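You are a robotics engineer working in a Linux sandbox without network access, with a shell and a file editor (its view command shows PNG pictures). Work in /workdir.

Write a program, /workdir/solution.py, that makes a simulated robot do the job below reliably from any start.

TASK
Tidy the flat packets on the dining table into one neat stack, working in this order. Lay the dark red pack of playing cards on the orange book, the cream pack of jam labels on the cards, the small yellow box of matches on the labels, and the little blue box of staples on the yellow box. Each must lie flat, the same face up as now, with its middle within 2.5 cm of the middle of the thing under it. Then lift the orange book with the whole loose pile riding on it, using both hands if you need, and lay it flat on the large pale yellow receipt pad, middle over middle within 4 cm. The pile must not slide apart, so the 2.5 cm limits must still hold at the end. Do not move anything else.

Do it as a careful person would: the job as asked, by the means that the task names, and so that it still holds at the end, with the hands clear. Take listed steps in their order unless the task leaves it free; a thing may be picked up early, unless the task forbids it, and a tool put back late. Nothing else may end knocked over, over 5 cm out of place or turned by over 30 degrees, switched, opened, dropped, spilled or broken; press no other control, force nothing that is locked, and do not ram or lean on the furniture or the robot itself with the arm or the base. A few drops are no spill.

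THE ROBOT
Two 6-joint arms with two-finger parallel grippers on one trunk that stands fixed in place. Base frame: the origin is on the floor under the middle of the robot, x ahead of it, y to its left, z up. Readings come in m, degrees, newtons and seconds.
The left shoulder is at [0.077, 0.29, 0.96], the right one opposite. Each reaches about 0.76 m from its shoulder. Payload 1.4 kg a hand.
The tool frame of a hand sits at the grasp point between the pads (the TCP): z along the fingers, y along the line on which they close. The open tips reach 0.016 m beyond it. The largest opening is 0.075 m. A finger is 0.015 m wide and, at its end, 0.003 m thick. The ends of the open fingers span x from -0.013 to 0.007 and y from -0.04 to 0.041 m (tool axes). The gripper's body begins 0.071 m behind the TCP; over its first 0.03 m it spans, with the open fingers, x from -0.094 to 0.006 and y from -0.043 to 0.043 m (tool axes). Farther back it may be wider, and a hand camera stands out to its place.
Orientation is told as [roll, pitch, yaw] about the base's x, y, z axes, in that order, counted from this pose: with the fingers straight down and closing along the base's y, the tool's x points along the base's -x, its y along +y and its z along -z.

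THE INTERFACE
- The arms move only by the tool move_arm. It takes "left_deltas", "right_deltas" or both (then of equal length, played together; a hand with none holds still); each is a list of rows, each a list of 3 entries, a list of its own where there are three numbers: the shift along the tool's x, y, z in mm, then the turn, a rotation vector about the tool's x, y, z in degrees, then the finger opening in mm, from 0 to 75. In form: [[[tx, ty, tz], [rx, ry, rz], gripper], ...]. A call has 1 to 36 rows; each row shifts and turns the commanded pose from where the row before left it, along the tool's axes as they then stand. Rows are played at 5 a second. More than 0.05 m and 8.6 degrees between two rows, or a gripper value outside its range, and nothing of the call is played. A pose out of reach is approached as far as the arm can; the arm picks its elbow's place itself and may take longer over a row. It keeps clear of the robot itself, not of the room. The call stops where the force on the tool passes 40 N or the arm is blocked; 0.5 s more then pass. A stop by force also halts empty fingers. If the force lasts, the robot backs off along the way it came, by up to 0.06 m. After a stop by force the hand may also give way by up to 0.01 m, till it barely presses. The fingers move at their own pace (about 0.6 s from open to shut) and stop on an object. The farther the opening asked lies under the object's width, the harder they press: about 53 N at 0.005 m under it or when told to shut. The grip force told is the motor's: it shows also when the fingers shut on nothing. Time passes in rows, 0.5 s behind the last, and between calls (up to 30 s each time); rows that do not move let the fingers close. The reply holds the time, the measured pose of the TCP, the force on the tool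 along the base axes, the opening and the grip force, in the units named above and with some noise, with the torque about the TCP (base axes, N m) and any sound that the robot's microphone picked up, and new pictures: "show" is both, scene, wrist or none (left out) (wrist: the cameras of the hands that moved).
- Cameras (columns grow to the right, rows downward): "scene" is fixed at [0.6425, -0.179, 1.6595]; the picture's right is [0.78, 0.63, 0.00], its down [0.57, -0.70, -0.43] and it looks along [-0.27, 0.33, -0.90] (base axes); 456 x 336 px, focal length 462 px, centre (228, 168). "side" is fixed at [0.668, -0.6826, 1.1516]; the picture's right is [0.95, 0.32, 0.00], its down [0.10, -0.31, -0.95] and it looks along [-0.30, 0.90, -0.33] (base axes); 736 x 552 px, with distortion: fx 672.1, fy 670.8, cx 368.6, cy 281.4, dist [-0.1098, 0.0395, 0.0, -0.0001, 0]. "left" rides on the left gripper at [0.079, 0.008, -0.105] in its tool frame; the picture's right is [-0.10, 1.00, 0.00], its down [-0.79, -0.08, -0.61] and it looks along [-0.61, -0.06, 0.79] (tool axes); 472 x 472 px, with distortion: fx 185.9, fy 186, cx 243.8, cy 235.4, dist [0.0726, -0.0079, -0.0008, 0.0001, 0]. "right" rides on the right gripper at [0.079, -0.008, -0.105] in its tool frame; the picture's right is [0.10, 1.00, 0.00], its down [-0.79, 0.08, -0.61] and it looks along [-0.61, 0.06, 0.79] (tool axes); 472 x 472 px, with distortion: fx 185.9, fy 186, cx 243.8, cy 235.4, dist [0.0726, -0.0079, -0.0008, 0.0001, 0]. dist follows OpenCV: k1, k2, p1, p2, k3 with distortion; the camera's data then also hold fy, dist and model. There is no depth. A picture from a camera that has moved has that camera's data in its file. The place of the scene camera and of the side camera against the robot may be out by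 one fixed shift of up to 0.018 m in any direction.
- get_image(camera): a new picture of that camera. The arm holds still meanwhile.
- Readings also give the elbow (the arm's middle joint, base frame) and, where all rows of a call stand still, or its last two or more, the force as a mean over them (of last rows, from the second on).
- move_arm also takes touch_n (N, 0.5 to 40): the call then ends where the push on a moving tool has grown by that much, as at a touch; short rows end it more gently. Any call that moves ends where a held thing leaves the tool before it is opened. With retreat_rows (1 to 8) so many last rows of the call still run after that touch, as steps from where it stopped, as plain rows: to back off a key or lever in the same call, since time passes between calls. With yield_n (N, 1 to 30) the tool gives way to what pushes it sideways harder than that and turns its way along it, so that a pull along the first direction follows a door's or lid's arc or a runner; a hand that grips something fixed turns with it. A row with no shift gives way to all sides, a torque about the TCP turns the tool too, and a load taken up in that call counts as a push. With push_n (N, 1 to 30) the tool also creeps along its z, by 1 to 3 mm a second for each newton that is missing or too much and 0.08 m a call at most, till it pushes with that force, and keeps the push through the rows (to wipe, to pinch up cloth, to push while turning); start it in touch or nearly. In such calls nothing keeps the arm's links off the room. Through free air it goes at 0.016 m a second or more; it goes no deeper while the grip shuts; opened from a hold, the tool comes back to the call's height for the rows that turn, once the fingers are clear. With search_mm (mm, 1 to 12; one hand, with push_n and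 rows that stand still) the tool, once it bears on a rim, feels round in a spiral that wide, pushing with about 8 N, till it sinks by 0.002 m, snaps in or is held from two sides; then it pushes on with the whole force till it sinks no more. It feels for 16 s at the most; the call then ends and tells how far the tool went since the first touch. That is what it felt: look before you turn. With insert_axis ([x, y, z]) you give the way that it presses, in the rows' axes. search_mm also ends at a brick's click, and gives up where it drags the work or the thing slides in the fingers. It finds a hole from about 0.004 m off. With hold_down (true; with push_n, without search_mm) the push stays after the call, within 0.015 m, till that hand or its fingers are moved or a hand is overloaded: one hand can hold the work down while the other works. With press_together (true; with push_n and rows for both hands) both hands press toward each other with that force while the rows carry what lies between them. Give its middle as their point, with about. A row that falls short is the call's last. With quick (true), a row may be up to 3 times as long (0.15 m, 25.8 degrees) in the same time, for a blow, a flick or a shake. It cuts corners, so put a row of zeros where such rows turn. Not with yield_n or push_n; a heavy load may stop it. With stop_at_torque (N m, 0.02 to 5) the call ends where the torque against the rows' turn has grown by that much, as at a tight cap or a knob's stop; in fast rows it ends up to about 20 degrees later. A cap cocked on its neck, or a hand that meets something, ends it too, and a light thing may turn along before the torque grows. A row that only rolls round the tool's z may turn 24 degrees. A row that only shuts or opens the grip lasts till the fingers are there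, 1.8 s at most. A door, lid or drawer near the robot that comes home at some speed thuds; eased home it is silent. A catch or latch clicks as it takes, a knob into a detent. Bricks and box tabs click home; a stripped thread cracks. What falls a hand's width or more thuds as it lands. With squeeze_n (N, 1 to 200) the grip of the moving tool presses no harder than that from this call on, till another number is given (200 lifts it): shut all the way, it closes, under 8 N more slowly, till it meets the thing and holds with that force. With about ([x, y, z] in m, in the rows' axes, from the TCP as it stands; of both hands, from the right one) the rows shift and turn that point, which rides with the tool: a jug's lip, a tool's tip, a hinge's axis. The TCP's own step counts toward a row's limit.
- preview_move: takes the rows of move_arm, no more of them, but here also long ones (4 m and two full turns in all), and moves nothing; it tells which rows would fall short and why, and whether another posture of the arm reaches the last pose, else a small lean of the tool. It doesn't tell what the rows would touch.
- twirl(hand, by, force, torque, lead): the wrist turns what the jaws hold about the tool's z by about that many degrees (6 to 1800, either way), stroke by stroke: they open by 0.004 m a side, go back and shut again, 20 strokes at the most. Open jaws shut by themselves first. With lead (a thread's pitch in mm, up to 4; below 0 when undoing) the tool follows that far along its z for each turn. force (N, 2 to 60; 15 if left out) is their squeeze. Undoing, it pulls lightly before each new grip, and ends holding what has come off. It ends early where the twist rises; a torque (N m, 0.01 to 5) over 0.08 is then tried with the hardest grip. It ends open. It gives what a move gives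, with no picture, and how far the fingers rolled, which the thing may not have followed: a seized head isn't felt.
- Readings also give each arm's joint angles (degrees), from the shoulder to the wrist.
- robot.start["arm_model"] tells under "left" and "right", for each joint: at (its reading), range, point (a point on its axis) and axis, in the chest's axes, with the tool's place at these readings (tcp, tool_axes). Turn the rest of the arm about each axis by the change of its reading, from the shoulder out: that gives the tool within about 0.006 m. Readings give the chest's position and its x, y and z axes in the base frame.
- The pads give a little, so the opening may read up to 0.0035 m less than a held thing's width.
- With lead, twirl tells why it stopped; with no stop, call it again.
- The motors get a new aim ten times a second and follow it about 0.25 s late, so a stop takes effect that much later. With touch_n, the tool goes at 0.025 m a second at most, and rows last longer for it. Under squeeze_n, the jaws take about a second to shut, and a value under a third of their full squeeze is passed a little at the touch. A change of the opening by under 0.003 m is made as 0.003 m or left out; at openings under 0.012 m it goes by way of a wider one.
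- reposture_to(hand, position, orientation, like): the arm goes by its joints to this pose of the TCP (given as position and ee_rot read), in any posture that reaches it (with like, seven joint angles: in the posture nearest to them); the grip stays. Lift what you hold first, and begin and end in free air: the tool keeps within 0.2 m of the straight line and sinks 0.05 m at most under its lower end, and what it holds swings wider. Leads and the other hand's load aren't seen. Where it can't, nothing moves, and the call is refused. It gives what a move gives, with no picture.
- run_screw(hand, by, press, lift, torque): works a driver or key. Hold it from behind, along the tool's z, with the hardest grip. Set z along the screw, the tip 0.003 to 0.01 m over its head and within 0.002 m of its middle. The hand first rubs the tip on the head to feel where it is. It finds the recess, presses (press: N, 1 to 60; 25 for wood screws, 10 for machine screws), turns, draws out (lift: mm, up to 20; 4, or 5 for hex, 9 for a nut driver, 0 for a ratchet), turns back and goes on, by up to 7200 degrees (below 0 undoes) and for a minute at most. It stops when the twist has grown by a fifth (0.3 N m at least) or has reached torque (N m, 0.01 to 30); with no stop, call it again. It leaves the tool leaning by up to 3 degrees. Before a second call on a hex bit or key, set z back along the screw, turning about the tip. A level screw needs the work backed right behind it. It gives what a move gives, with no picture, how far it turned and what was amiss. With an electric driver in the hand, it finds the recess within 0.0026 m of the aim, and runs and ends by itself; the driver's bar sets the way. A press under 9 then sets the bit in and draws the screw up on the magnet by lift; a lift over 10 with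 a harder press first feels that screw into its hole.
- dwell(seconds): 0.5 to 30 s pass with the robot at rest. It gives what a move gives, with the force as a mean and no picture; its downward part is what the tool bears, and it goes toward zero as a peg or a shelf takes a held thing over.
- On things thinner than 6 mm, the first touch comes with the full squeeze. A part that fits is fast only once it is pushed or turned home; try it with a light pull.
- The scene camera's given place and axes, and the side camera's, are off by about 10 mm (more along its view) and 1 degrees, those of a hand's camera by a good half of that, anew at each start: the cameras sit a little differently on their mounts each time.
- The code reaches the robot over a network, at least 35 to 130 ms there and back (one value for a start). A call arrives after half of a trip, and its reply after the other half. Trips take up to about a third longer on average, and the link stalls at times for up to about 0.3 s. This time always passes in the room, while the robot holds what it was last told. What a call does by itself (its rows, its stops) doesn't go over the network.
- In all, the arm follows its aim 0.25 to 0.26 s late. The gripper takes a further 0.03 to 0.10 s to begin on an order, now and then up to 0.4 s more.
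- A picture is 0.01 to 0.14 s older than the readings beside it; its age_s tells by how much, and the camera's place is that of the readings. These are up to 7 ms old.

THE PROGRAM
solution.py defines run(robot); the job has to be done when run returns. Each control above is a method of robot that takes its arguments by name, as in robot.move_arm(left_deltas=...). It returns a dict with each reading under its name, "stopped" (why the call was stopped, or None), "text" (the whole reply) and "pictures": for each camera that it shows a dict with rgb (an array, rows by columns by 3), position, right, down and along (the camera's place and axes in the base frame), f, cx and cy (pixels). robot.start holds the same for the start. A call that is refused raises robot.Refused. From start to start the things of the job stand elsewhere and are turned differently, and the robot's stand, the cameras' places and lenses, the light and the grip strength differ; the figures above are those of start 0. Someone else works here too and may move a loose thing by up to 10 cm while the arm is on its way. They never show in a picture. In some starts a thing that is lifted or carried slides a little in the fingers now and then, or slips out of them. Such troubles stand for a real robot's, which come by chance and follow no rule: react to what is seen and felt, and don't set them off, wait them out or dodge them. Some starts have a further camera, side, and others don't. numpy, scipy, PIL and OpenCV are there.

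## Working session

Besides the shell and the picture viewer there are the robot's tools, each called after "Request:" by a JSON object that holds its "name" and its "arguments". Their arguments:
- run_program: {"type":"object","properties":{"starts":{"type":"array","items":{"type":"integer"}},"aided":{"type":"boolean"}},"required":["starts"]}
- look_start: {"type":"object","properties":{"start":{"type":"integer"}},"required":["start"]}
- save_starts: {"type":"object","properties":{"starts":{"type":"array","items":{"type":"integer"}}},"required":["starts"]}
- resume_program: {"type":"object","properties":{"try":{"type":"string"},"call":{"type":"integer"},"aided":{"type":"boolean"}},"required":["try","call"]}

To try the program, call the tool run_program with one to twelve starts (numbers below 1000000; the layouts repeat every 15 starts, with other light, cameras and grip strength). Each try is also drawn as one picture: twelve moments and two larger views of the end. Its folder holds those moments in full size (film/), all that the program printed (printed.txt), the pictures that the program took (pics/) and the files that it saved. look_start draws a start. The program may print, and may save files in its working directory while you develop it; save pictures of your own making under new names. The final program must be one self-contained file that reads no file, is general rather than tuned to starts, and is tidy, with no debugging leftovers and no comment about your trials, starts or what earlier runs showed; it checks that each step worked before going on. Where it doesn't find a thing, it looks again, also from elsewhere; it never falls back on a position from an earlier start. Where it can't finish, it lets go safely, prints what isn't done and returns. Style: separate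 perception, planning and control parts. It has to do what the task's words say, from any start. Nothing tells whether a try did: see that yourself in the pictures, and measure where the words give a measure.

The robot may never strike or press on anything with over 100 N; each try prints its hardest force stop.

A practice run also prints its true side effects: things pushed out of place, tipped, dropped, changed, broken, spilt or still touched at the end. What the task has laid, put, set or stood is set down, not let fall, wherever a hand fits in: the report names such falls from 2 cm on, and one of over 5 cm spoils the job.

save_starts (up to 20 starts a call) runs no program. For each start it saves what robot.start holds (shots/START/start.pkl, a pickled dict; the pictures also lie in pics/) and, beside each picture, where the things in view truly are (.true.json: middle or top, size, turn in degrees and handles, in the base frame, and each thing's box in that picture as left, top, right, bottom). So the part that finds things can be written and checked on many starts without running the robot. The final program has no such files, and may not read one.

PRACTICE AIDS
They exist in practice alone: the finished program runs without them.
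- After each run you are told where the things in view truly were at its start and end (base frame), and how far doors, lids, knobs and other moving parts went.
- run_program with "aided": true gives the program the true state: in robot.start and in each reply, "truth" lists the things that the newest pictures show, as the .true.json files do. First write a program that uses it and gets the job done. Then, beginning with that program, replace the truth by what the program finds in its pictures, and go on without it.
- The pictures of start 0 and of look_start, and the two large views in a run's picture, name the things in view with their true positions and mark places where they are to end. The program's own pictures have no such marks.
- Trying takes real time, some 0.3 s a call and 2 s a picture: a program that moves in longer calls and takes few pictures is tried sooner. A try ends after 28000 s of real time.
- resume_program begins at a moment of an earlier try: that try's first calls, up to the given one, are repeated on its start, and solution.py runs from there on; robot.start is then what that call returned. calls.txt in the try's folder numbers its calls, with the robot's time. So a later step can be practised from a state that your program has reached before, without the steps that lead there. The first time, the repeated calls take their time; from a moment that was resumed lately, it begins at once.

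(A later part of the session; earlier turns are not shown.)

```bash
cd /workdir/dev; ls -la . src; cat src/a_base.py src/b_perception.py
```

```text
.:
total 15380
drwxr-xr-x 3 agent agent    4096 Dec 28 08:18 .
drwxr-xr-x 7 agent agent    4096 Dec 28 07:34 ..
-rw-r--r-- 1 agent agent   38575 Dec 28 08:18 _all.py
-rwxr-xr-x 1 agent agent     200 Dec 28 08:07 build.sh
-rw-r--r-- 1 agent agent     680 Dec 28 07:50 crops.py
-rw-r--r-- 1 agent agent     972 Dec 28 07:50 data.py
-rw-r--r-- 1 agent agent    1816 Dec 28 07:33 e1.py
-rw-r--r-- 1 agent agent    1567 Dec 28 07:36 e2.py
-rw-r--r-- 1 agent agent    2391 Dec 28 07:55 ev1.py
-rw-r--r-- 1 agent agent    2103 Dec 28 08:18 ev2.py
-rw-r--r-- 1 agent agent    2121 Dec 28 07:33 explib.py
-rw-r--r-- 1 agent agent    4196 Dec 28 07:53 fingfit.py
-rw-r--r-- 1 agent agent    1190 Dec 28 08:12 joints.py
-rw-r--r-- 1 agent agent    2345 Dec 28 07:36 kin.py
-rw-r--r-- 1 agent agent    2304 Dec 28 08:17 lib.py
-rw-r--r-- 1 agent agent    3689 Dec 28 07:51 lines.py
-rw-r--r-- 1 agent agent 4667104 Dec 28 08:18 m.png
-rw-r--r-- 1 agent agent 3150512 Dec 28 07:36 m2.png
-rw-r--r-- 1 agent agent 3881397 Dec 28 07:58 m_left.png
-rw-r--r-- 1 agent agent 3242744 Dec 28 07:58 m_scene.png
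-rw-r--r-- 1 agent agent     826 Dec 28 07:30 mont.py
-rw-r--r-- 1 agent agent    4851 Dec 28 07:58 o1.txt
-rw-r--r-- 1 agent agent    4833 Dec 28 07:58 o2.txt
-rw-r--r-- 1 agent agent     565 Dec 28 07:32 reach.py
-rw-r--r-- 1 agent agent     929 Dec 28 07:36 reach2.py
-rw-r--r-- 1 agent agent  311521 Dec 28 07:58 res_left.pkl
-rw-r--r-- 1 agent agent  315047 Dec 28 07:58 res_scene.pkl
drwxr-xr-x 2 agent agent    4096 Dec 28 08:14 src
-rw-r--r-- 1 agent agent     894 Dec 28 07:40 stiff.py
-rw-r--r-- 1 agent agent    1035 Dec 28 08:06 t1.py
-rw-r--r-- 1 agent agent     614 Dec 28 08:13 t2.py
-rw-r--r-- 1 agent agent     307 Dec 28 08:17 t3.py
-rw-r--r-- 1 agent agent     957 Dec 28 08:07 wrap.py
-rw-r--r-- 1 agent agent    1406 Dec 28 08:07 x3.py
-rw-r--r-- 1 agent agent    1097 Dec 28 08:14 x4.py

src:
total 52
drwxr-xr-x 2 agent agent  4096 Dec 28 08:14 .
drwxr-xr-x 3 agent agent  4096 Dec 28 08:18 ..
-rw-r--r-- 1 agent agent  3527 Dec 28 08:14 a_base.py
-rw-r--r-- 1 agent agent 19978 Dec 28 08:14 b_perception.py
-rw-r--r-- 1 agent agent  3806 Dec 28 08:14 b_scene.py
-rw-r--r-- 1 agent agent  5248 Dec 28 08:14 c_arm.py
-rw-r--r-- 1 agent agent  6016 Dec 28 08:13 e_hand.py
"""Stack four packets on the orange book, then lay the book with its pile on the receipt pad.

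The file has four parts: geometry and the known things, perception, planning and control.
Lengths are in metres and angles in radians unless a name says otherwise.
"""
import functools
import math
from dataclasses import dataclass

import cv2
import numpy as np
from scipy.spatial.transform import Rotation

# ======================================================================================
# Geometry and the known things
# ======================================================================================

UP = np.array([0.0, 0.0, 1.0])
FINGERS_DOWN = np.diag([-1.0, 1.0, -1.0])
TABLE_Z = 0.75
rad = math.radians


def turn(vector):
    """Rotation matrix (or matrices) of a rotation vector."""
    return Rotation.from_rotvec(vector).as_matrix()


def turn_vector(matrix):
    return Rotation.from_matrix(matrix).as_rotvec()


def yawed(angle):
    return turn(np.multiply.outer(angle, UP))


def bearing(angle):
    return np.array([math.cos(angle), math.sin(angle), 0.0])


def wrap(angle, period=2 * math.pi):
    return (angle + period / 2) % period - period / 2


def flat_distance(a, b):
    return math.hypot(a[0] - b[0], a[1] - b[1])


def shrunk(vector, by):
    length = np.linalg.norm(vector)
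    return vector * max(0.0, length - by) / (length + 1e-12)


@dataclass(frozen=True, eq=False)
class Pose:
    p: np.ndarray
    R: np.ndarray

    def __mul__(self, other):
        return Pose(self.p + self.R @ other.p, self.R @ other.R)

    def inverse(self):
        return Pose(-self.R.T @ self.p, self.R.T)

    def apply(self, points):
        return self.p + np.asarray(points) @ self.R.T

    def shifted(self, by):
        return Pose(self.p + by, self.R)

    def toward(self, other, part):
        swing = turn_vector(other.R @ self.R.T)
        return Pose(self.p + part * (other.p - self.p), turn(part * swing) @ self.R)

    def angle_to(self, other):
        return float(np.linalg.norm(turn_vector(other.R @ self.R.T)))

    @property
    def yaw(self):
        return math.atan2(self.R[1, 0], self.R[0, 0])

    @property
    def tilt(self):
        return math.acos(min(1.0, self.R[2, 2]))


def lying(centre, yaw):
    return Pose(np.array(centre, float), yawed(yaw))


@dataclass(frozen=True)
class Thing:
    """A box of known size (length, width, thickness) and colour in neutral light."""
    name: str
    size: tuple
    colour: tuple
    plain_sides: bool = True

    @property
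    def half(self):
        return np.array(self.size) / 2

    @property
    def thickness(self):
        return self.size[2]


CARDS = Thing("pack of playing cards", (0.090, 0.060, 0.016), (170, 72, 74))
LABELS = Thing("pack of jam labels", (0.080, 0.060, 0.008), (222, 214, 188))
MATCHES = Thing("box of matches", (0.070, 0.050, 0.020), (228, 196, 76))
STAPLES = Thing("box of staples", (0.060, 0.035, 0.015), (86, 136, 150))
BOOK = Thing("orange book", (0.200, 0.150, 0.036), (220, 150, 50), plain_sides=False)
PAD = Thing("receipt pad", (0.190, 0.100, 0.012), (220, 203, 110))
BINDER = Thing("red display book", (0.320, 0.233, 0.033), (226, 44, 42), plain_sides=False)
LAPTOP = Thing("laptop", (0.350, 0.234, 0.030), (48, 47, 47), plain_sides=False)
LOWER_BOOK = Thing("book under the orange one", (0.200, 0.150, 0.040), (140, 100, 60), plain_sides=False)
CREAM_BOOK = Thing("book under the pad", (0.220, 0.150, 0.040), (222, 214, 188), plain_sides=False)
PACKETS = (CARDS, LABELS, MATCHES, STAPLES)


# ======================================================================================
# Perception
# ======================================================================================

SURE, PLAUSIBLE = 1.6, 1.1  # qualities of a sighting
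CORNER_SIGNS = np.array([[x, y, z] for x in (-1, 1) for y in (-1, 1) for z in (-1, 1)], float)

# Outline of one finger as its hand camera sees it: tool axes, y counted from the pad's face.
FINGER_OUTLINE = np.array([[-0.0370, 0.0, -0.0300], [-0.0072, 0.0, 0.0133], [0.0058, 0.0, 0.0145],
                           [0.0067, 0.0025, 0.0139], [0.0087, 0.0061, -0.0154], [0.0087, 0.0206, -0.0500]])
FINGER_ROOT = np.array([[0.009, 0.028, -0.070], [0.009, 0.0, -0.070], [-0.094, 0.0, -0.070]])
HAND_BODY = CORNER_SIGNS * [0.050, 0.055, 0.045] + [-0.044, 0.0, -0.115]


def to_lab(rgb):
    return cv2.cvtColor(np.asarray(rgb, np.float32) / 255, cv2.COLOR_RGB2LAB)


def tint(lab):
    """Colour with most of the shading taken out."""
    return np.concatenate([lab[..., :1] * 0.15, lab[..., 1:] * 100 / (lab[..., :1] + 30)], -1)


@functools.lru_cache(maxsize=32)
def likeness_table(colour):
    """For 64 levels a channel: how much a colour looks like `colour` in shade or in strong light."""
    levels = np.arange(64) * 4 + 1.5
    cube = tint(to_lab(np.stack(np.meshgrid(levels, levels, levels, indexing="ij"), -1).reshape(-1, 1, 3)))[:, 0]
    best = np.zeros(len(cube), np.float32)
    for gain in np.geomspace(0.35, 1.8, 24):
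        shade = tint(to_lab(np.minimum(np.multiply(colour, gain), 255).reshape(1, 1, 3)))[0, 0]
        gap = np.square(cube - shade).sum(1) / 11.0 ** 2 + (math.log(gain) / 0.9) ** 4
        best = np.maximum(best, 1 / (1 + gap ** 1.5))
    return best.reshape(64, 64, 64)


class View:
    """One picture, freed of its distortion, with the pose of its camera (x right, y down, z along)."""

    def __init__(self, picture):
        rgb = np.ascontiguousarray(picture["rgb"], np.uint8)
        self.shape = rgb.shape[:2]
        self.f, self.centre = float(picture["f"]), np.array([picture["cx"], picture["cy"]], float)
        self.usable = np.ones(self.shape, np.uint8)
        if picture.get("dist") is not None:
            lens, pinhole = (np.array([[self.f, 0, picture["cx"]], [0, fy, picture["cy"]], [0, 0, 1]])
                             for fy in (picture.get("fy", self.f), self.f))
            maps = cv2.initUndistortRectifyMap(lens, np.array(picture["dist"], float), None, pinhole,
                                               self.shape[::-1], cv2.CV_32FC1)
            rgb = cv2.remap(rgb, *maps, cv2.INTER_CUBIC, borderMode=cv2.BORDER_REPLICATE)
            self.usable = cv2.remap(self.usable, *maps, cv2.INTER_NEAREST)
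        self.usable = cv2.erode(self.usable, np.ones((7, 7)), borderValue=0)
        self.rgb, self.lab = rgb, to_lab(rgb)
        axes = Rotation.from_matrix(np.column_stack([picture[k] for k in ("right", "down", "along")]))
        self.camera = Pose(np.array(picture["position"], float), axes.as_matrix())

        smooth = cv2.GaussianBlur(self.lab, (0, 0), 0.8)
        self.gx, self.gy = (cv2.Sobel(smooth, -1, dx, 1 - dx) / 8 for dx in (1, 0))
        xx, yy, xy = (cv2.GaussianBlur((a * b).sum(2), (0, 0), 0.8)
                      for a, b in ((self.gx, self.gx), (self.gy, self.gy), (self.gx, self.gy)))
        energy = xx + yy
        floor = max(1.0, 2.5 * float(np.percentile(energy, 20)))
        self.edges = np.dstack([xx - yy, 2 * xy]) / (energy + floor)[..., None]
        self.roughness = np.linalg.norm(self.edges, axis=2)
        self.noise = floor
        self.bodies = []

    def pixels(self, in_camera):
        return in_camera[..., :2] / np.maximum(in_camera[..., 2:], 1e-3) * self.f + self.centre

    def project(self, points):
        return self.pixels((points - self.camera.p) @ self.camera.R)

    def index(self, pixels):
        """Flat indices of pixels; those outside the picture land on its unusable border."""
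        column = np.clip(pixels[..., 0] + 0.5, 0, self.shape[1] - 1).astype(np.intp)
        return np.clip(pixels[..., 1] + 0.5, 0, self.shape[0] - 1).astype(np.intp) * self.shape[1] + column

    def shadow_of(self, points, margin):
        """Mask of the convex body spanned by the points."""
        local = (points - self.camera.p) @ self.camera.R
        local[:, 2] = np.maximum(local[:, 2], 0.01)
        mask = np.zeros(self.shape, np.uint8)
        cv2.fillConvexPoly(mask, cv2.convexHull(np.rint(self.pixels(local)).astype(np.int32)), 1)
        return cv2.dilate(mask, np.ones((2 * margin + 1,) * 2))

    def usable_without(self, bodies, margin=2):
        usable = self.usable.copy()
        for points in bodies:
            usable[self.shadow_of(points, margin) > 0] = 0
        return usable

    def likeness(self, colour):
        levels = cv2.medianBlur(self.rgb, 3) >> 2
        return likeness_table(tuple(colour))[levels[..., 0], levels[..., 1], levels[..., 2]]

    def spread_edges(self, blur):
        """Edge directions (as double angles), widened so that a coarse search still meets them."""
        return cv2.GaussianBlur(self.edges, (0, 0), blur) * max(1.0, math.hypot(blur, 1.6) / 2.0)

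    def nearest_edges(self, pixels, normals, reach):
        """Offset along each normal to the strongest edge within reach, and how clear that edge is."""
        steps = np.arange(-reach, reach + 0.01, 0.25)
        x, y = np.moveaxis(pixels[:, None] + steps[:, None] * normals[:, None], -1, 0).astype(np.float32)
        gx, gy = (cv2.remap(g, x, y, cv2.INTER_LINEAR) for g in (self.gx, self.gy))
        nx, ny = normals[:, 0, None, None], normals[:, 1, None, None]
        across, along = np.square(gx * nx + gy * ny).sum(2), np.square(gx * ny - gy * nx).sum(2)
        peak = (across[:, 1:-1] >= across[:, :-2]) & (across[:, 1:-1] > across[:, 2:])
        clear = peak * (across / (across + 3 * along + self.noise))[:, 1:-1]
        merit = clear * across[:, 1:-1] ** 0.2 * np.exp(-0.5 * (steps[1:-1] / reach * 1.5) ** 2)
        row, at = np.arange(len(pixels)), merit.argmax(1)
        left, middle, right = (across[row, at + k] for k in range(3))
        shift = np.clip(0.5 * (left - right) / np.minimum(left - 2 * middle + right, -1e-9), -0.5, 0.5)
        return steps[at + 1] + 0.25 * shift, clear[row, at]


def snap_to_edges(view, outline, sigma, usable, reaches=(3.0, 2.5, 2.0, 1.5, 1.5), start=None):
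    """Robust fit of parameters with zero-mean priors `sigma`, so that an outline lies on the edges.

    outline(x) gives points and their directions in the camera's frame, and the points' weights.
    Returns the parameters and the share of the outline that found an edge.
    """
    x, support = np.zeros(len(sigma)) if start is None else start, 0.0
    for reach in reaches:
        points, directions, weights = outline(x)
        pixels = view.pixels(points)
        normals = np.cross(points, directions)[:, :2]
        normals /= np.linalg.norm(normals, axis=1, keepdims=True) + 1e-12
        weights = weights * usable.ravel()[view.index(pixels)]
        offsets, clear = view.nearest_edges(pixels, normals, reach)
        slope = np.column_stack([((view.pixels(outline(x + 1e-5 * unit)[0]) - pixels) * normals).sum(1) / 1e-5
                                 for unit in np.eye(len(x))])
        step = np.zeros(len(x))
        for scale in (reach, reach / 2, reach / 3):
            miss = offsets - slope @ step
            trust = weights * clear ** 2 / (1 + (miss / scale) ** 2) ** 2
            step = np.linalg.solve(slope.T @ (slope * trust[:, None]) + np.diag(1 / sigma ** 2),
                                   slope.T @ (trust * offsets) - x / sigma ** 2)
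        x = x + step
        support = float(weights @ (clear * (abs(offsets - slope @ step) < 1.0)) / (weights.sum() + 1e-9))
    return x, support


def squared_up(view, usable, doubt=rad(4)):
    """The camera's axes, corrected so that the room's straight edges run along the base's axes.

    Returns the axes and their remaining uncertainty.
    """
    finder = cv2.createLineSegmentDetector(cv2.LSD_REFINE_STD, 0.8, 0.6)
    channels = np.clip(view.lab * [2.55, 2, 2] + [0, 88, 88], 0, 255).astype(np.uint8)
    found = [finder.detect(channel)[0] for channel in cv2.split(channels)]
    lines = np.vstack([np.zeros((0, 4))] + [f[:, 0] for f in found if f is not None])
    ends = lines.reshape(-1, 2, 2)
    length = np.linalg.norm(ends[:, 0] - ends[:, 1], axis=1)
    keep = length > 14
    for part in (0.1, 0.5, 0.9):
        keep &= usable.ravel()[view.index(ends[:, 0] * part + ends[:, 1] * (1 - part))] > 0
    if keep.sum() < 8:
        return view.camera.R, doubt
    length = length[keep]
    rays = np.dstack([(ends[keep] - view.centre) / view.f, np.ones((len(length), 2))]) @ view.camera.R.T
    rays /= np.linalg.norm(rays, axis=2, keepdims=True)
    planes, middles = np.cross(rays[:, 0], rays[:, 1]), rays.sum(1)
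    planes /= np.linalg.norm(planes, axis=1, keepdims=True)
    middles /= np.linalg.norm(middles, axis=1, keepdims=True)

    steps = np.linspace(-2.25 * doubt, 2.25 * doubt, 13)
    trials = turn(np.stack(np.meshgrid(steps, steps, steps), -1).reshape(-1, 3))
    misses = abs(np.einsum("tij,nj->tni", trials, planes)).min(2)
    fix = trials[(np.exp(-0.5 * (misses / rad(1.2)) ** 2) @ length).argmax()]
    row = np.arange(len(length))
    for k in range(15):
        fixed = planes @ fix.T
        lever = np.sqrt(np.maximum(1 - (middles @ fix.T) ** 2, 0.02))
        axis = abs(fixed / lever).argmin(1)
        miss = (fixed / lever)[row, axis]
        slope = np.cross(fixed, np.eye(3)[axis]) / lever[row, axis, None]
        sigma = rad(0.15) + 0.25 / length + rad(1.0) * 0.6 ** k
        trust = 1 / sigma ** 2 / (1 + (miss / sigma / 1.5) ** 2) ** 2
        normal = slope.T @ (slope * trust[:, None]) + np.eye(3) / doubt ** 2
        fix = turn(np.linalg.solve(normal, -slope.T @ (trust * miss) - turn_vector(fix) / doubt ** 2)) @ fix
    return fix @ view.camera.R, 1 / math.sqrt(np.linalg.eigvalsh(normal)[0])


def finger_points(outline, opening):
    return [(outline + [0, opening / 2, 0]) * [1, side, 1] for side in (1, -1)]


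def gripper_bodies(tool, opening):
    """Convex pieces of the hand that its own camera sees."""
    tips = finger_points(FINGER_OUTLINE[:5], opening)
    roots = finger_points(np.vstack([FINGER_OUTLINE[[0, 4, 5]], FINGER_ROOT]), opening)
    return [tool.apply(points) for points in tips + roots + [HAND_BODY]]


def calibrate_mount(view, mount, opening):
    """The pose of a hand camera in its tool frame, from where the fingers show; and the fit's support."""
    points, directions = [], []
    for finger in finger_points(FINGER_OUTLINE, opening):
        for a, b, count in zip(finger, finger[1:], (14, 4, 2, 7, 10)):
            points.append(a + np.outer((np.arange(count) + 0.5) / count, b - a))
            directions.append(np.tile(b - a, (count, 1)))
    points, directions = np.vstack(points), np.vstack(directions)

    def moved(x):
        return Pose(mount.p + x[:3], turn(x[3:]) @ mount.R)

    def outline(x):
        camera = moved(x)
        return (points - camera.p) @ camera.R, directions @ camera.R, np.ones(len(points))

    steps = np.arange(-0.0195, 0.02, 0.0015)
    shifts = np.stack(np.meshgrid(steps, steps, steps), -1).reshape(-1, 3)
    local = (points - mount.p - shifts[:, None]) @ mount.R
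    wanted = double_angle(np.cross(*outline(np.zeros(6))[:2])[:, :2])
    met = view.spread_edges(1.0).reshape(-1, 2)[view.index(view.pixels(local))]
    start = np.r_[shifts[(met * wanted).sum((1, 2)).argmax()], 0, 0, 0]
    x, support = snap_to_edges(view, outline, np.repeat([0.006, rad(0.4)], 3), view.usable, start=start)
    return moved(x), support


def double_angle(normals):
    a, b = normals[..., 0], normals[..., 1]
    return np.stack([a * a - b * b, 2 * a * b], -1) / (a * a + b * b + 1e-18)[..., None]


class BoxModel:
    """Sample points of a thing: along its edges, on its top beside the lettering, and around it."""

    def __init__(self, thing, count):
        self.thing, half = thing, thing.half
        spacing = 4 * (half[0] + half[1]) / count
        points, axes, faces = [], [], []
        for axis in range(3):
            u, v = (axis + 1) % 3, (axis + 2) % 3
            number = max(1, round(2 * half[axis] / spacing))
            for su, sv in ((1, 1), (1, -1), (-1, 1), (-1, -1)):
                signs = np.zeros(3)
                signs[[u, v]] = su, sv
                for part in (np.arange(number) + 0.5) / number * 2 - 1:
                    points.append((signs + 0.94 * part * np.eye(3)[axis]) * half)
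                    axes.append(axis)
                    faces.append([su * np.eye(3)[u], sv * np.eye(3)[v]])
        self.points, self.directions, self.faces = np.array(points), np.eye(3)[axes], np.array(faces)
        self.on_top = self.faces[..., 2].max(1) > 0
        rim = np.array([[a, b] for a in np.linspace(-1, 1, 7) for b in np.linspace(-1, 1, 5)
                        if max(abs(a), abs(b)) == 1])
        inner = np.vstack([rim * (1 - 0.2 * half[1] / half[:2]), rim[::2] * [0.65, 0.55]])
        self.top = np.c_[inner, np.ones(len(inner))] * half

    def edges(self, centres, axes):
        """For poses in the camera's frame: edge points, their directions and their weights."""
        points = centres[:, None] + self.points @ axes.swapaxes(1, 2)
        directions = self.directions @ axes.swapaxes(1, 2)
        eye = -np.einsum("hi,hij->hj", centres, axes)
        limits = abs(self.faces) @ self.thing.half
        first, second = (eye @ self.faces[:, k].T > limits[:, k] for k in (0, 1))
        border = first ^ second
        if self.thing.plain_sides:
            return points, directions, border + 0.35 * (first & second), border
        return points, directions, (first | second) * np.where(self.on_top, 1.0, 0.35), border


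box_model = functools.lru_cache(maxsize=None)(BoxModel)


@dataclass
class Sighting:
    pose: Pose
    score: float
    support: float
    fill: float
    seen: float

    @property
    def quality(self):
        return self.support + self.score


class Finder:
    """Looks for one thing in one view, leaving out what the given bodies hide."""

    def __init__(self, view, thing, hidden=()):
        self.view, self.thing = view, thing
        self.usable = view.usable_without(hidden)
        self.likeness = view.likeness(thing.colour)
        self.random = np.random.default_rng(0)
        self.spread = functools.lru_cache(maxsize=None)(lambda blur: view.spread_edges(blur).reshape(-1, 2))

    def measure(self, centres, axes, blur):
        """Scores of many poses, with the colour match of their tops and the share in view."""
        view, model = self.view, box_model(self.thing, 36)
        usable, likeness = self.usable.ravel(), self.likeness.ravel()
        centres, axes = (centres - view.camera.p) @ view.camera.R, view.camera.R.T @ axes
        points, directions, weights, border = model.edges(centres, axes)
        pixels = view.pixels(points)
        at = view.index(pixels)
        planes = np.cross(points, directions)
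        normals = planes[..., :2] / (np.linalg.norm(planes[..., :2], axis=2, keepdims=True) + 1e-12)
        shown = weights * usable[at]
        seen = shown.sum(1) / (weights.sum(1) + 1e-9)
        edge = ((self.spread(blur)[at] * double_angle(normals)).sum(2) * shown).sum(1) / (shown.sum(1) + 3)

        outward = -np.sign(np.einsum("hni,hi->hn", planes, centres))[..., None] * normals
        around = view.index(pixels + outward * (2 + blur))
        counted = border * usable[around]
        ring = (likeness[around] * counted).sum(1) / (counted.sum(1) + 1e-9)

        top = view.index(view.pixels(centres[:, None] + model.top @ axes.swapaxes(1, 2)))
        counted = usable[top] * (np.einsum("hi,hi->h", centres, axes[..., 2]) < -1.5 * self.thing.half[2])[:, None]
        fill = (likeness[top] * counted).sum(1) / (counted.sum(1) + 1.0)
        rough = (view.roughness.ravel()[top] * counted).sum(1) / (counted.sum(1) + 1e-9)
        score = (edge + 0.7 * fill - 0.3 * ring - 0.3 * rough) * np.minimum(1, 0.4 + seen)
        return score, fill, seen

    def share_seen(self, pose):
        return float(self.measure(pose.p[None], pose.R[None], 1.0)[2][0])

    def metres_per_pixel(self, point):
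        return max(0.05, float((point - self.view.camera.p) @ self.view.camera.R[:, 2])) / self.view.f

    def search(self, middle, extent, height_doubt, yaw=None, yaw_doubt=math.pi / 2, count=4):
        """Sightings of the thing lying flat within `extent` (x, y) of `middle`, the best first."""
        step = max(self.thing.size[1] / 12, 1.5 * self.metres_per_pixel(middle))
        step = min(step, max(extent) / 2)
        blur = float(np.clip(round(0.6 * step / self.metres_per_pixel(middle)), 1, 5))
        offsets = [np.arange(-int(e / step), int(e / step) + 1) * step for e in extent]
        spots = middle + np.stack(np.meshgrid(*offsets, [0.0]), -1).reshape(-1, 3)
        probes = np.array([[a, b, 0] for a in (-0.6, 0, 0.6) for b in (-0.6, 0, 0.6)]) * self.thing.half[1]
        at = self.view.index(self.view.project(spots[:, None] + probes + self.thing.half * UP))
        shown = self.usable.ravel()[at]
        match = (self.likeness.ravel()[at] * shown).sum(1) / (shown.sum(1) + 0.5)
        spots = spots[np.argsort(-match)[:min(1200, int((match > 0.2).sum()))]]
        if not len(spots):
            return []
        turns = int(math.ceil(yaw_doubt / rad(7.5)))
        yaws = (yaw or 0.0) + np.arange(-turns, turns + (yaw_doubt < math.pi / 2)) * yaw_doubt / turns
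        scores = np.array([self.measure(spots, np.tile(yawed(a), (len(spots), 1, 1)), blur)[0] for a in yaws])
        sightings = []
        for _ in range(count):
            k, i = np.unravel_index(scores.argmax(), scores.shape)
            if scores[k, i] < 0.15:
                break
            near = np.linalg.norm(spots - spots[i], axis=1) < 0.3 * self.thing.size[1]
            scores[np.outer(abs(wrap(yaws - yaws[k], math.pi)) < rad(25), near)] = -1
            sightings.append(self.refine(lying(spots[i], yaws[k]), step, rad(5), height_doubt))
        return sorted(sightings, key=lambda s: -s.quality)

    def refine(self, pose, doubt, yaw_doubt, height_doubt, tilt_doubt=1e-4):
        """The best pose near a guess: a shrinking random search, then a fit to the edges."""
        ray = pose.p + self.thing.half * UP - self.view.camera.p
        lift = ray / ray[2] if abs(ray[2]) > 0.3 * np.linalg.norm(ray) else UP
        moves = np.array([[1, 0, 0], [0, 1, 0], lift])
        sigma = np.array([doubt, doubt, height_doubt, tilt_doubt, tilt_doubt, yaw_doubt])

        def posed(x):
            return pose.p + x[..., :3] @ moves, turn(x[..., 3:]) @ pose.R

        mean, spread = np.zeros(6), np.diag(sigma ** 2)
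        coarse = np.clip(0.5 * max(doubt, 0.3 * height_doubt) / self.metres_per_pixel(pose.p), 1, 5)
        for blur in np.rint(np.geomspace(coarse, 0.7, 7)):
            trials = np.vstack([mean, self.random.multivariate_normal(mean, spread, 300, method="eigh")])
            score = self.measure(*posed(trials), float(blur))[0] - 0.004 * np.square(trials / sigma).sum(1)
            elite = trials[np.argsort(-score)[:25]]
            mean, spread = elite[:10].mean(0), 1.3 * np.cov(elite.T) + np.diag((0.03 * sigma) ** 2)

        camera, model = self.view.camera, box_model(self.thing, 110)

        def outline(x):
            centre, axes = posed(x)
            parts = model.edges(((centre - camera.p) @ camera.R)[None], (camera.R.T @ axes)[None])
            return [part[0] for part in parts[:3]]

        x, support = snap_to_edges(self.view, outline, sigma * [3, 3, 1, 1, 1, 3], self.usable, start=mean)
        centre, axes = posed(x)
        score, fill, seen = (float(v[0]) for v in self.measure(centre[None], axes[None], 1.0))
        return Sighting(Pose(centre, axes), score, support, fill, seen)
```

```bash
cd /workdir/dev; cat src/b_scene.py src/c_arm.py src/e_hand.py
```

```text
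class Scene:
    """Where the things are believed to lie. Their heights follow from what they lie on."""

    def __init__(self):
        self.poses = {}

    def top(self, thing):
        return self.poses[thing].p[2] + thing.half[2]

    def corners(self, thing):
        return self.poses[thing].apply(CORNER_SIGNS * thing.half)

    def is_over(self, point, thing, margin=0.0):
        return bool((abs(self.poses[thing].inverse().apply(point))[:2] < thing.half[:2] + margin).all())

    def higher_than(self, level, without):
        return [t for t, pose in self.poses.items() if t is not without and pose.p[2] - t.half[2] > level - 0.004]

    def riders(self, thing):
        return [t for t in self.higher_than(self.top(thing), thing)
                if t in PACKETS and self.is_over(self.poses[t].p, thing, 0.01)]

    def move(self, thing, pose):
        """Put a thing elsewhere, with the packets that lie on it."""
        motion = pose * self.poses[thing].inverse()
        for rider in self.riders(thing):
            self.poses[rider] = motion * self.poses[rider]
        self.poses[thing] = pose

    def finder(self, view, thing, height):
        covers = [self.corners(t) for t in self.higher_than(height + thing.half[2], thing)]
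        return Finder(view, thing, view.bodies + covers)

    def is_free(self, thing, pose):
        """Whether the thing could lie there without sinking into a book."""
        return not any(self.is_over(pose.p, t, 0.5 * thing.half[1]) and self.top(t) > pose.p[2] + 0.008
                       for t in self.poses if thing in PACKETS and t not in PACKETS and t is not BOOK)

    def candidates(self, views, thing, middle, extent, height_doubt):
        """Places where the views agree on the thing, as (merit, pose), the best first."""
        finders = [self.finder(view, thing, middle[2]) for view in views]
        found = [s for finder in finders for s in finder.search(middle, extent, height_doubt, count=3)]
        tried, ranked = [], []
        for guess in sorted(found, key=lambda s: -s.quality):
            pose = guess.pose
            if len(tried) == 5 or not self.is_free(thing, pose) or any(alike(thing, pose, p) for p in tried):
                continue
            tried.append(pose)
            sightings = [f.refine(pose, 0.007, rad(2), 0.005) if f.share_seen(pose) > 0.35 else None for f in finders]
            weights = np.array([s.seen ** 2 / f.metres_per_pixel(pose.p) if s else 0.0 for s, f in zip(sightings, finders)])
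            if weights.any():
                qualities = np.array([s.quality if s else 0.0 for s in sightings])
                shares = weights * np.maximum(qualities, 0.01) ** 4
                centre = sum(w * s.pose.p for w, s in zip(shares, sightings) if s) / shares.sum()
                merit = weights @ qualities / (weights.sum() + 0.1 * weights.max())
                ranked.append((float(merit), lying(centre, sightings[shares.argmax()].pose.yaw)))
        return sorted(ranked, key=lambda item: -item[0])

    def track(self, view, thing, reach=0.12):
        """The thing near where it was last seen or, failing that, within `reach` of there."""
        known = self.poses[thing]
        finder = self.finder(view, thing, known.p[2])
        best = finder.refine(known, 0.007, rad(3), 0.004)
        if reach and best.quality < SURE:
            others = [s for s in finder.search(known.p, (reach, reach), 0.004) if self.is_free(thing, s.pose)]
            best = max([best] + others, key=lambda s: s.quality - flat_distance(s.pose.p, known.p))
        best.pose = lying(best.pose.p, known.yaw + wrap(best.pose.yaw - known.yaw, math.pi))
        return best


def alike(thing, a, b):
    return flat_distance(a.p, b.p) < 0.35 * thing.size[1] and abs(wrap(a.yaw - b.yaw, math.pi)) < rad(12)


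# ======================================================================================
# Planning
# ======================================================================================

FULL_OPENING = 0.075
JOINT_STIFFNESS = np.array([75.0, 75.0, 80.0, 11.0, 11.0, 10.0])
WRIST_CENTRE = np.array([-0.0446, 0.0, -0.166])

# Balls (x, y, z, radius) in tool axes that fill a finger (y from its pad's face) and the rest of the hand.
FINGER_BALLS = np.array([[x, r, z, r] for z, r, ends in (
    (0.014, 0.0015, (0.005, -0.010)), (0.005, 0.0025, (0.004, -0.013)), (-0.004, 0.0035, (0.003, -0.017)),
    (-0.013, 0.0050, (0.002, -0.021)), (-0.025, 0.0075, (0.000, -0.026)), (-0.040, 0.0105, (-0.003, -0.036)),
    (-0.060, 0.0130, (-0.005, -0.040, -0.075))) for x in ends])
HAND_BALLS = np.array([[x, y, -0.086, 0.015] for x in (-0.080, -0.044, -0.008) for y in (-0.033, 0.0, 0.033)]
                      + [[-0.0446, 0.0, -0.125, 0.033], [*WRIST_CENTRE, 0.038], [0.079, 0.0, -0.105, 0.022]])


def proper(matrix):
    return Rotation.from_matrix(matrix).as_matrix()


def finger_balls(opening):
    """The balls of the finger on the tool's +y side, then those of the other."""
    return np.vstack([(FINGER_BALLS + [0, opening / 2, 0, 0]) * [1, side, 1, 1] for side in (1, -1)])


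class Chain:
    """Kinematics of one arm, for many postures at once."""

    def __init__(self, start, side):
        model = start["arm_model"][side]
        chest = Pose(np.array(start["chest position"]), proper(np.transpose(start["chest axes"])))
        limits = np.radians(model["range"])
        self.moving = limits[:, 1] > limits[:, 0]
        self.low, self.high = limits[self.moving].T
        self.rest = np.radians(model["at"])[self.moving]
        self.points = chest.apply(model["point"])[self.moving]
        axes = np.array(model["axis"])[self.moving] @ chest.R.T
        self.axes = axes / np.linalg.norm(axes, axis=1, keepdims=True)
        self.tool = chest * Pose(np.array(model["tcp"]), proper(np.transpose(model["tool_axes"])))

    def forward(self, angles):
        """Tool positions and axes, and each joint's point and axis."""
        axes, origin = np.eye(3), np.zeros((len(angles), 3))
        points, directions = [], []
        for point, axis, angle in zip(self.points, self.axes, (angles - self.rest).T):
            points.append(origin + axes @ point)
            axes = axes @ turn(np.outer(angle, axis))
            directions.append(axes @ axis)
            origin = points[-1] - axes @ point
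        return origin + axes @ self.tool.p, axes @ self.tool.R, np.stack(points, 1), np.stack(directions, 1)

    def pose(self, angles):
        position, axes, _, _ = self.forward(angles[None])
        return Pose(position[0], axes[0])

    def sag(self, angles, weight, centre):
        """How far each joint gives under a weight that hangs at `centre` (tool axes)."""
        position, axes, points, directions = self.forward(angles)
        levers = (position + axes @ centre)[:, None] - points
        return -weight * np.cross(directions, levers)[..., 2] / JOINT_STIFFNESS

    def solve(self, positions, axes, seed=None, low=None, high=None, rounds=30):
        """Joint angles for tool poses; where a limit is in the way, the position goes before the axes.

        Returns the angles and by how much the positions and the axes are missed.
        """
        low, high = self.low if low is None else low, self.high if high is None else high
        angles = np.clip(np.broadcast_to(self.rest if seed is None else seed, (len(positions), 6)), low, high)
        for k in range(rounds + 1):
            position, now, points, directions = self.forward(angles)
            shift, swing = positions - position, turn_vector(axes @ now.swapaxes(1, 2))
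            if k == rounds or max(abs(shift).max(), 0.1 * abs(swing).max()) < 2e-5:
                break
            scale = 0.2 if k < 0.6 * rounds else 0.03
            miss = np.hstack([shift, scale * swing])[..., None]
            slopes = np.dstack([np.cross(directions, position[:, None] - points), scale * directions])
            free = np.ones(angles.shape, bool)
            for _ in range(2):
                used = slopes * free[..., None]
                step = np.linalg.solve(used @ used.swapaxes(1, 2) + (0.03 * scale) ** 2 * np.eye(6), used @ miss)[..., 0]
                free &= ~((angles <= low) & (step < 0) | (angles >= high) & (step > 0))
            step /= np.maximum(1, abs(step).max(1, keepdims=True) / 0.4)
            angles = np.clip(angles + step, low, high)
        return angles, np.linalg.norm(shift, axis=1), np.linalg.norm(swing, axis=1)

    def room(self, angles):
        """The least distance from a joint limit; a nearly straight elbow counts as one."""
        return np.minimum(angles - self.low - [0, 0, rad(15), 0, 0, 0], self.high - angles).min(1)

    def link_balls(self, angles):
        """Centres and radii of balls that fill the arm from the shoulder to the wrist."""
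        points = self.forward(angles)[2]
        parts = np.linspace(0, 1, 5)[:, None]
        centres = np.hstack([points[:, a, None] * (1 - parts) + points[:, a + 1, None] * parts for a in (1, 2)])
        return centres, np.full(centres.shape[1], 0.040)


# ======================================================================================
# Control
# ======================================================================================

FEEL_STEP = 0.0025


class Setback(Exception):
    """A step did not work out; the job may still go on from what is seen next."""


class Hand:
    """One arm with its gripper and camera.

    Poses given and returned are true ones: the motors' readings corrected by `twist`, the error
    of orientation that the hand's camera last saw.
    """

    def __init__(self, robot, side):
        self.robot, self.side = robot, side
        self.chain = Chain(robot.start, side)
        self.reply = robot.start
        self.command, self.grip = self.reading, FULL_OPENING
        self.twist = np.eye(3)
        view = View(robot.start["pictures"][side])
        self.given_mount = self.reading.inverse() * view.camera
        self.mount, self.mount_support = calibrate_mount(view, self.given_mount, self.opening)
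        self.view = self.orient(view, ())

    @property
    def reading(self):
        axes = Rotation.from_euler("xyz", self.reply[self.side + "_ee_rot"], degrees=True).as_matrix()
        return Pose(np.array(self.reply[self.side + "_position"]), axes @ FINGERS_DOWN)

    @property
    def pose(self):
        reading = self.reading
        return Pose(reading.p, reading.R @ self.twist)

    @property
    def opening(self):
        return self.reply[self.side + "_opening"]

    @property
    def angles(self):
        return self.solved(self.reading, np.radians(self.reply[self.side + "_joint angles"])[self.chain.moving])

    def solved(self, reading, seed):
        return self.chain.solve(reading.p[None], reading.R[None], seed)[0][0]

    def as_read(self, pose):
        return Pose(pose.p, pose.R @ self.twist.T)

    def orient(self, view, held):
        """Give a picture its camera's true pose, and learn the hand's twist from it."""
        view.camera = self.pose * self.mount
        usable = view.usable_without(gripper_bodies(self.pose, self.opening) + list(held), 6)
        axes, doubt = squared_up(view, usable)
        twist = self.reading.R.T @ axes @ self.mount.R.T
        if doubt < rad(0.5) and np.linalg.norm(turn_vector(twist)) < rad(10):
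            self.twist = twist
        view.camera, view.bodies = self.pose * self.mount, gripper_bodies(self.pose, self.opening)
        return view

    def look(self, held=()):
        self.play([self.row(self.command, self.command)], show="wrist")
        self.view = self.orient(View(self.reply["pictures"][self.side]), held)
        return self.view

    def row(self, before, after):
        step = before.inverse() * after
        return [(1000 * step.p).tolist(), np.degrees(turn_vector(step.R)).tolist(), 1000 * self.grip]

    def play(self, rows, **options):
        self.reply = self.robot.move_arm(**{self.side + "_deltas": rows}, **options)
        if self.reply["stopped"]:
            self.command = self.reading
            raise Setback(f"the {self.side} hand was {self.reply['stopped']}")

    def send(self, commands, step):
        """Lead the commanded pose through the given ones, at most `step` a row."""
        poses = [self.command]
        for goal in commands:
            start = poses[-1]
            count = max(1, math.ceil(max(np.linalg.norm(goal.p - start.p) / step, start.angle_to(goal) / rad(7))))
            poses += [start.toward(goal, (k + 1) / count) for k in range(count)]
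        for first in range(0, len(poses) - 1, 36):
            part = poses[first:first + 37]
            self.play([self.row(a, b) for a, b in zip(part, part[1:])])
            self.command = part[-1]

    def follow(self, path, step=0.025):
        self.send([self.as_read(pose) for pose in path], step)

    def nudge(self, goal):
        """Shift the command by what the measured pose lacks of a near goal; small errors are let be."""
        pose, now, chain = self.pose, self.angles, self.chain
        swing = shrunk(turn_vector(goal.R @ pose.R.T), rad(0.6))
        wanted = self.as_read(Pose(goal.p, turn(swing) @ pose.R))
        lead = self.solved(self.command, now) - now
        low, high = chain.low + rad(0.5) - lead, chain.high - rad(0.5) - lead
        self.send([chain.pose(chain.solve(wanted.p[None], wanted.R[None], now, low, high)[0][0] + lead)], 0.008)

    def settle(self, goal, within=0.002, tries=4):
        for _ in range(tries):
            if np.linalg.norm(goal.p - self.pose.p) < within and goal.angle_to(self.pose) < rad(1.5):
                break
            self.nudge(goal)

    def feel(self, goal, way, early, late):
        """Creep along `way` toward `goal` until something stops the hand, at most `late` beyond it.

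        Returns whether it was stopped. A stop more than `early` before the goal is a setback.
        """
        stalls = []
        while (gone := (self.pose.p - goal.p) @ way) < late - 0.4 * FEEL_STEP:
            before, step = self.command, FEEL_STEP * (1.6 if gone < -early - 0.004 else 1.0)
            aside = goal.p + gone * way - self.pose.p
            self.nudge(Pose(self.pose.p + shrunk(aside, 0.0004) + step * way, goal.R))
            stalled = (self.pose.p - goal.p) @ way - gone < 0.3 * step
            stalls = stalls + [before] if stalled else []
            if len(stalls) >= (2 if gone > -early else 4):
                self.send([stalls[0]], 0.008)
                if gone <= -early:
                    raise Setback(f"the {self.side} hand met something {-1000 * gone:.0f} mm early")
                return True
        return False

    def set_grip(self, opening, squeeze=None):
        self.grip = float(np.clip(opening, 0.0, FULL_OPENING))
        still = [self.row(self.command, self.command)]
        self.play(still, **({} if squeeze is None else {"squeeze_n": squeeze}))
        for _ in range(4):
            before = self.opening
            self.play(still)
            if abs(self.opening - before) < 0.0005:
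                break
```

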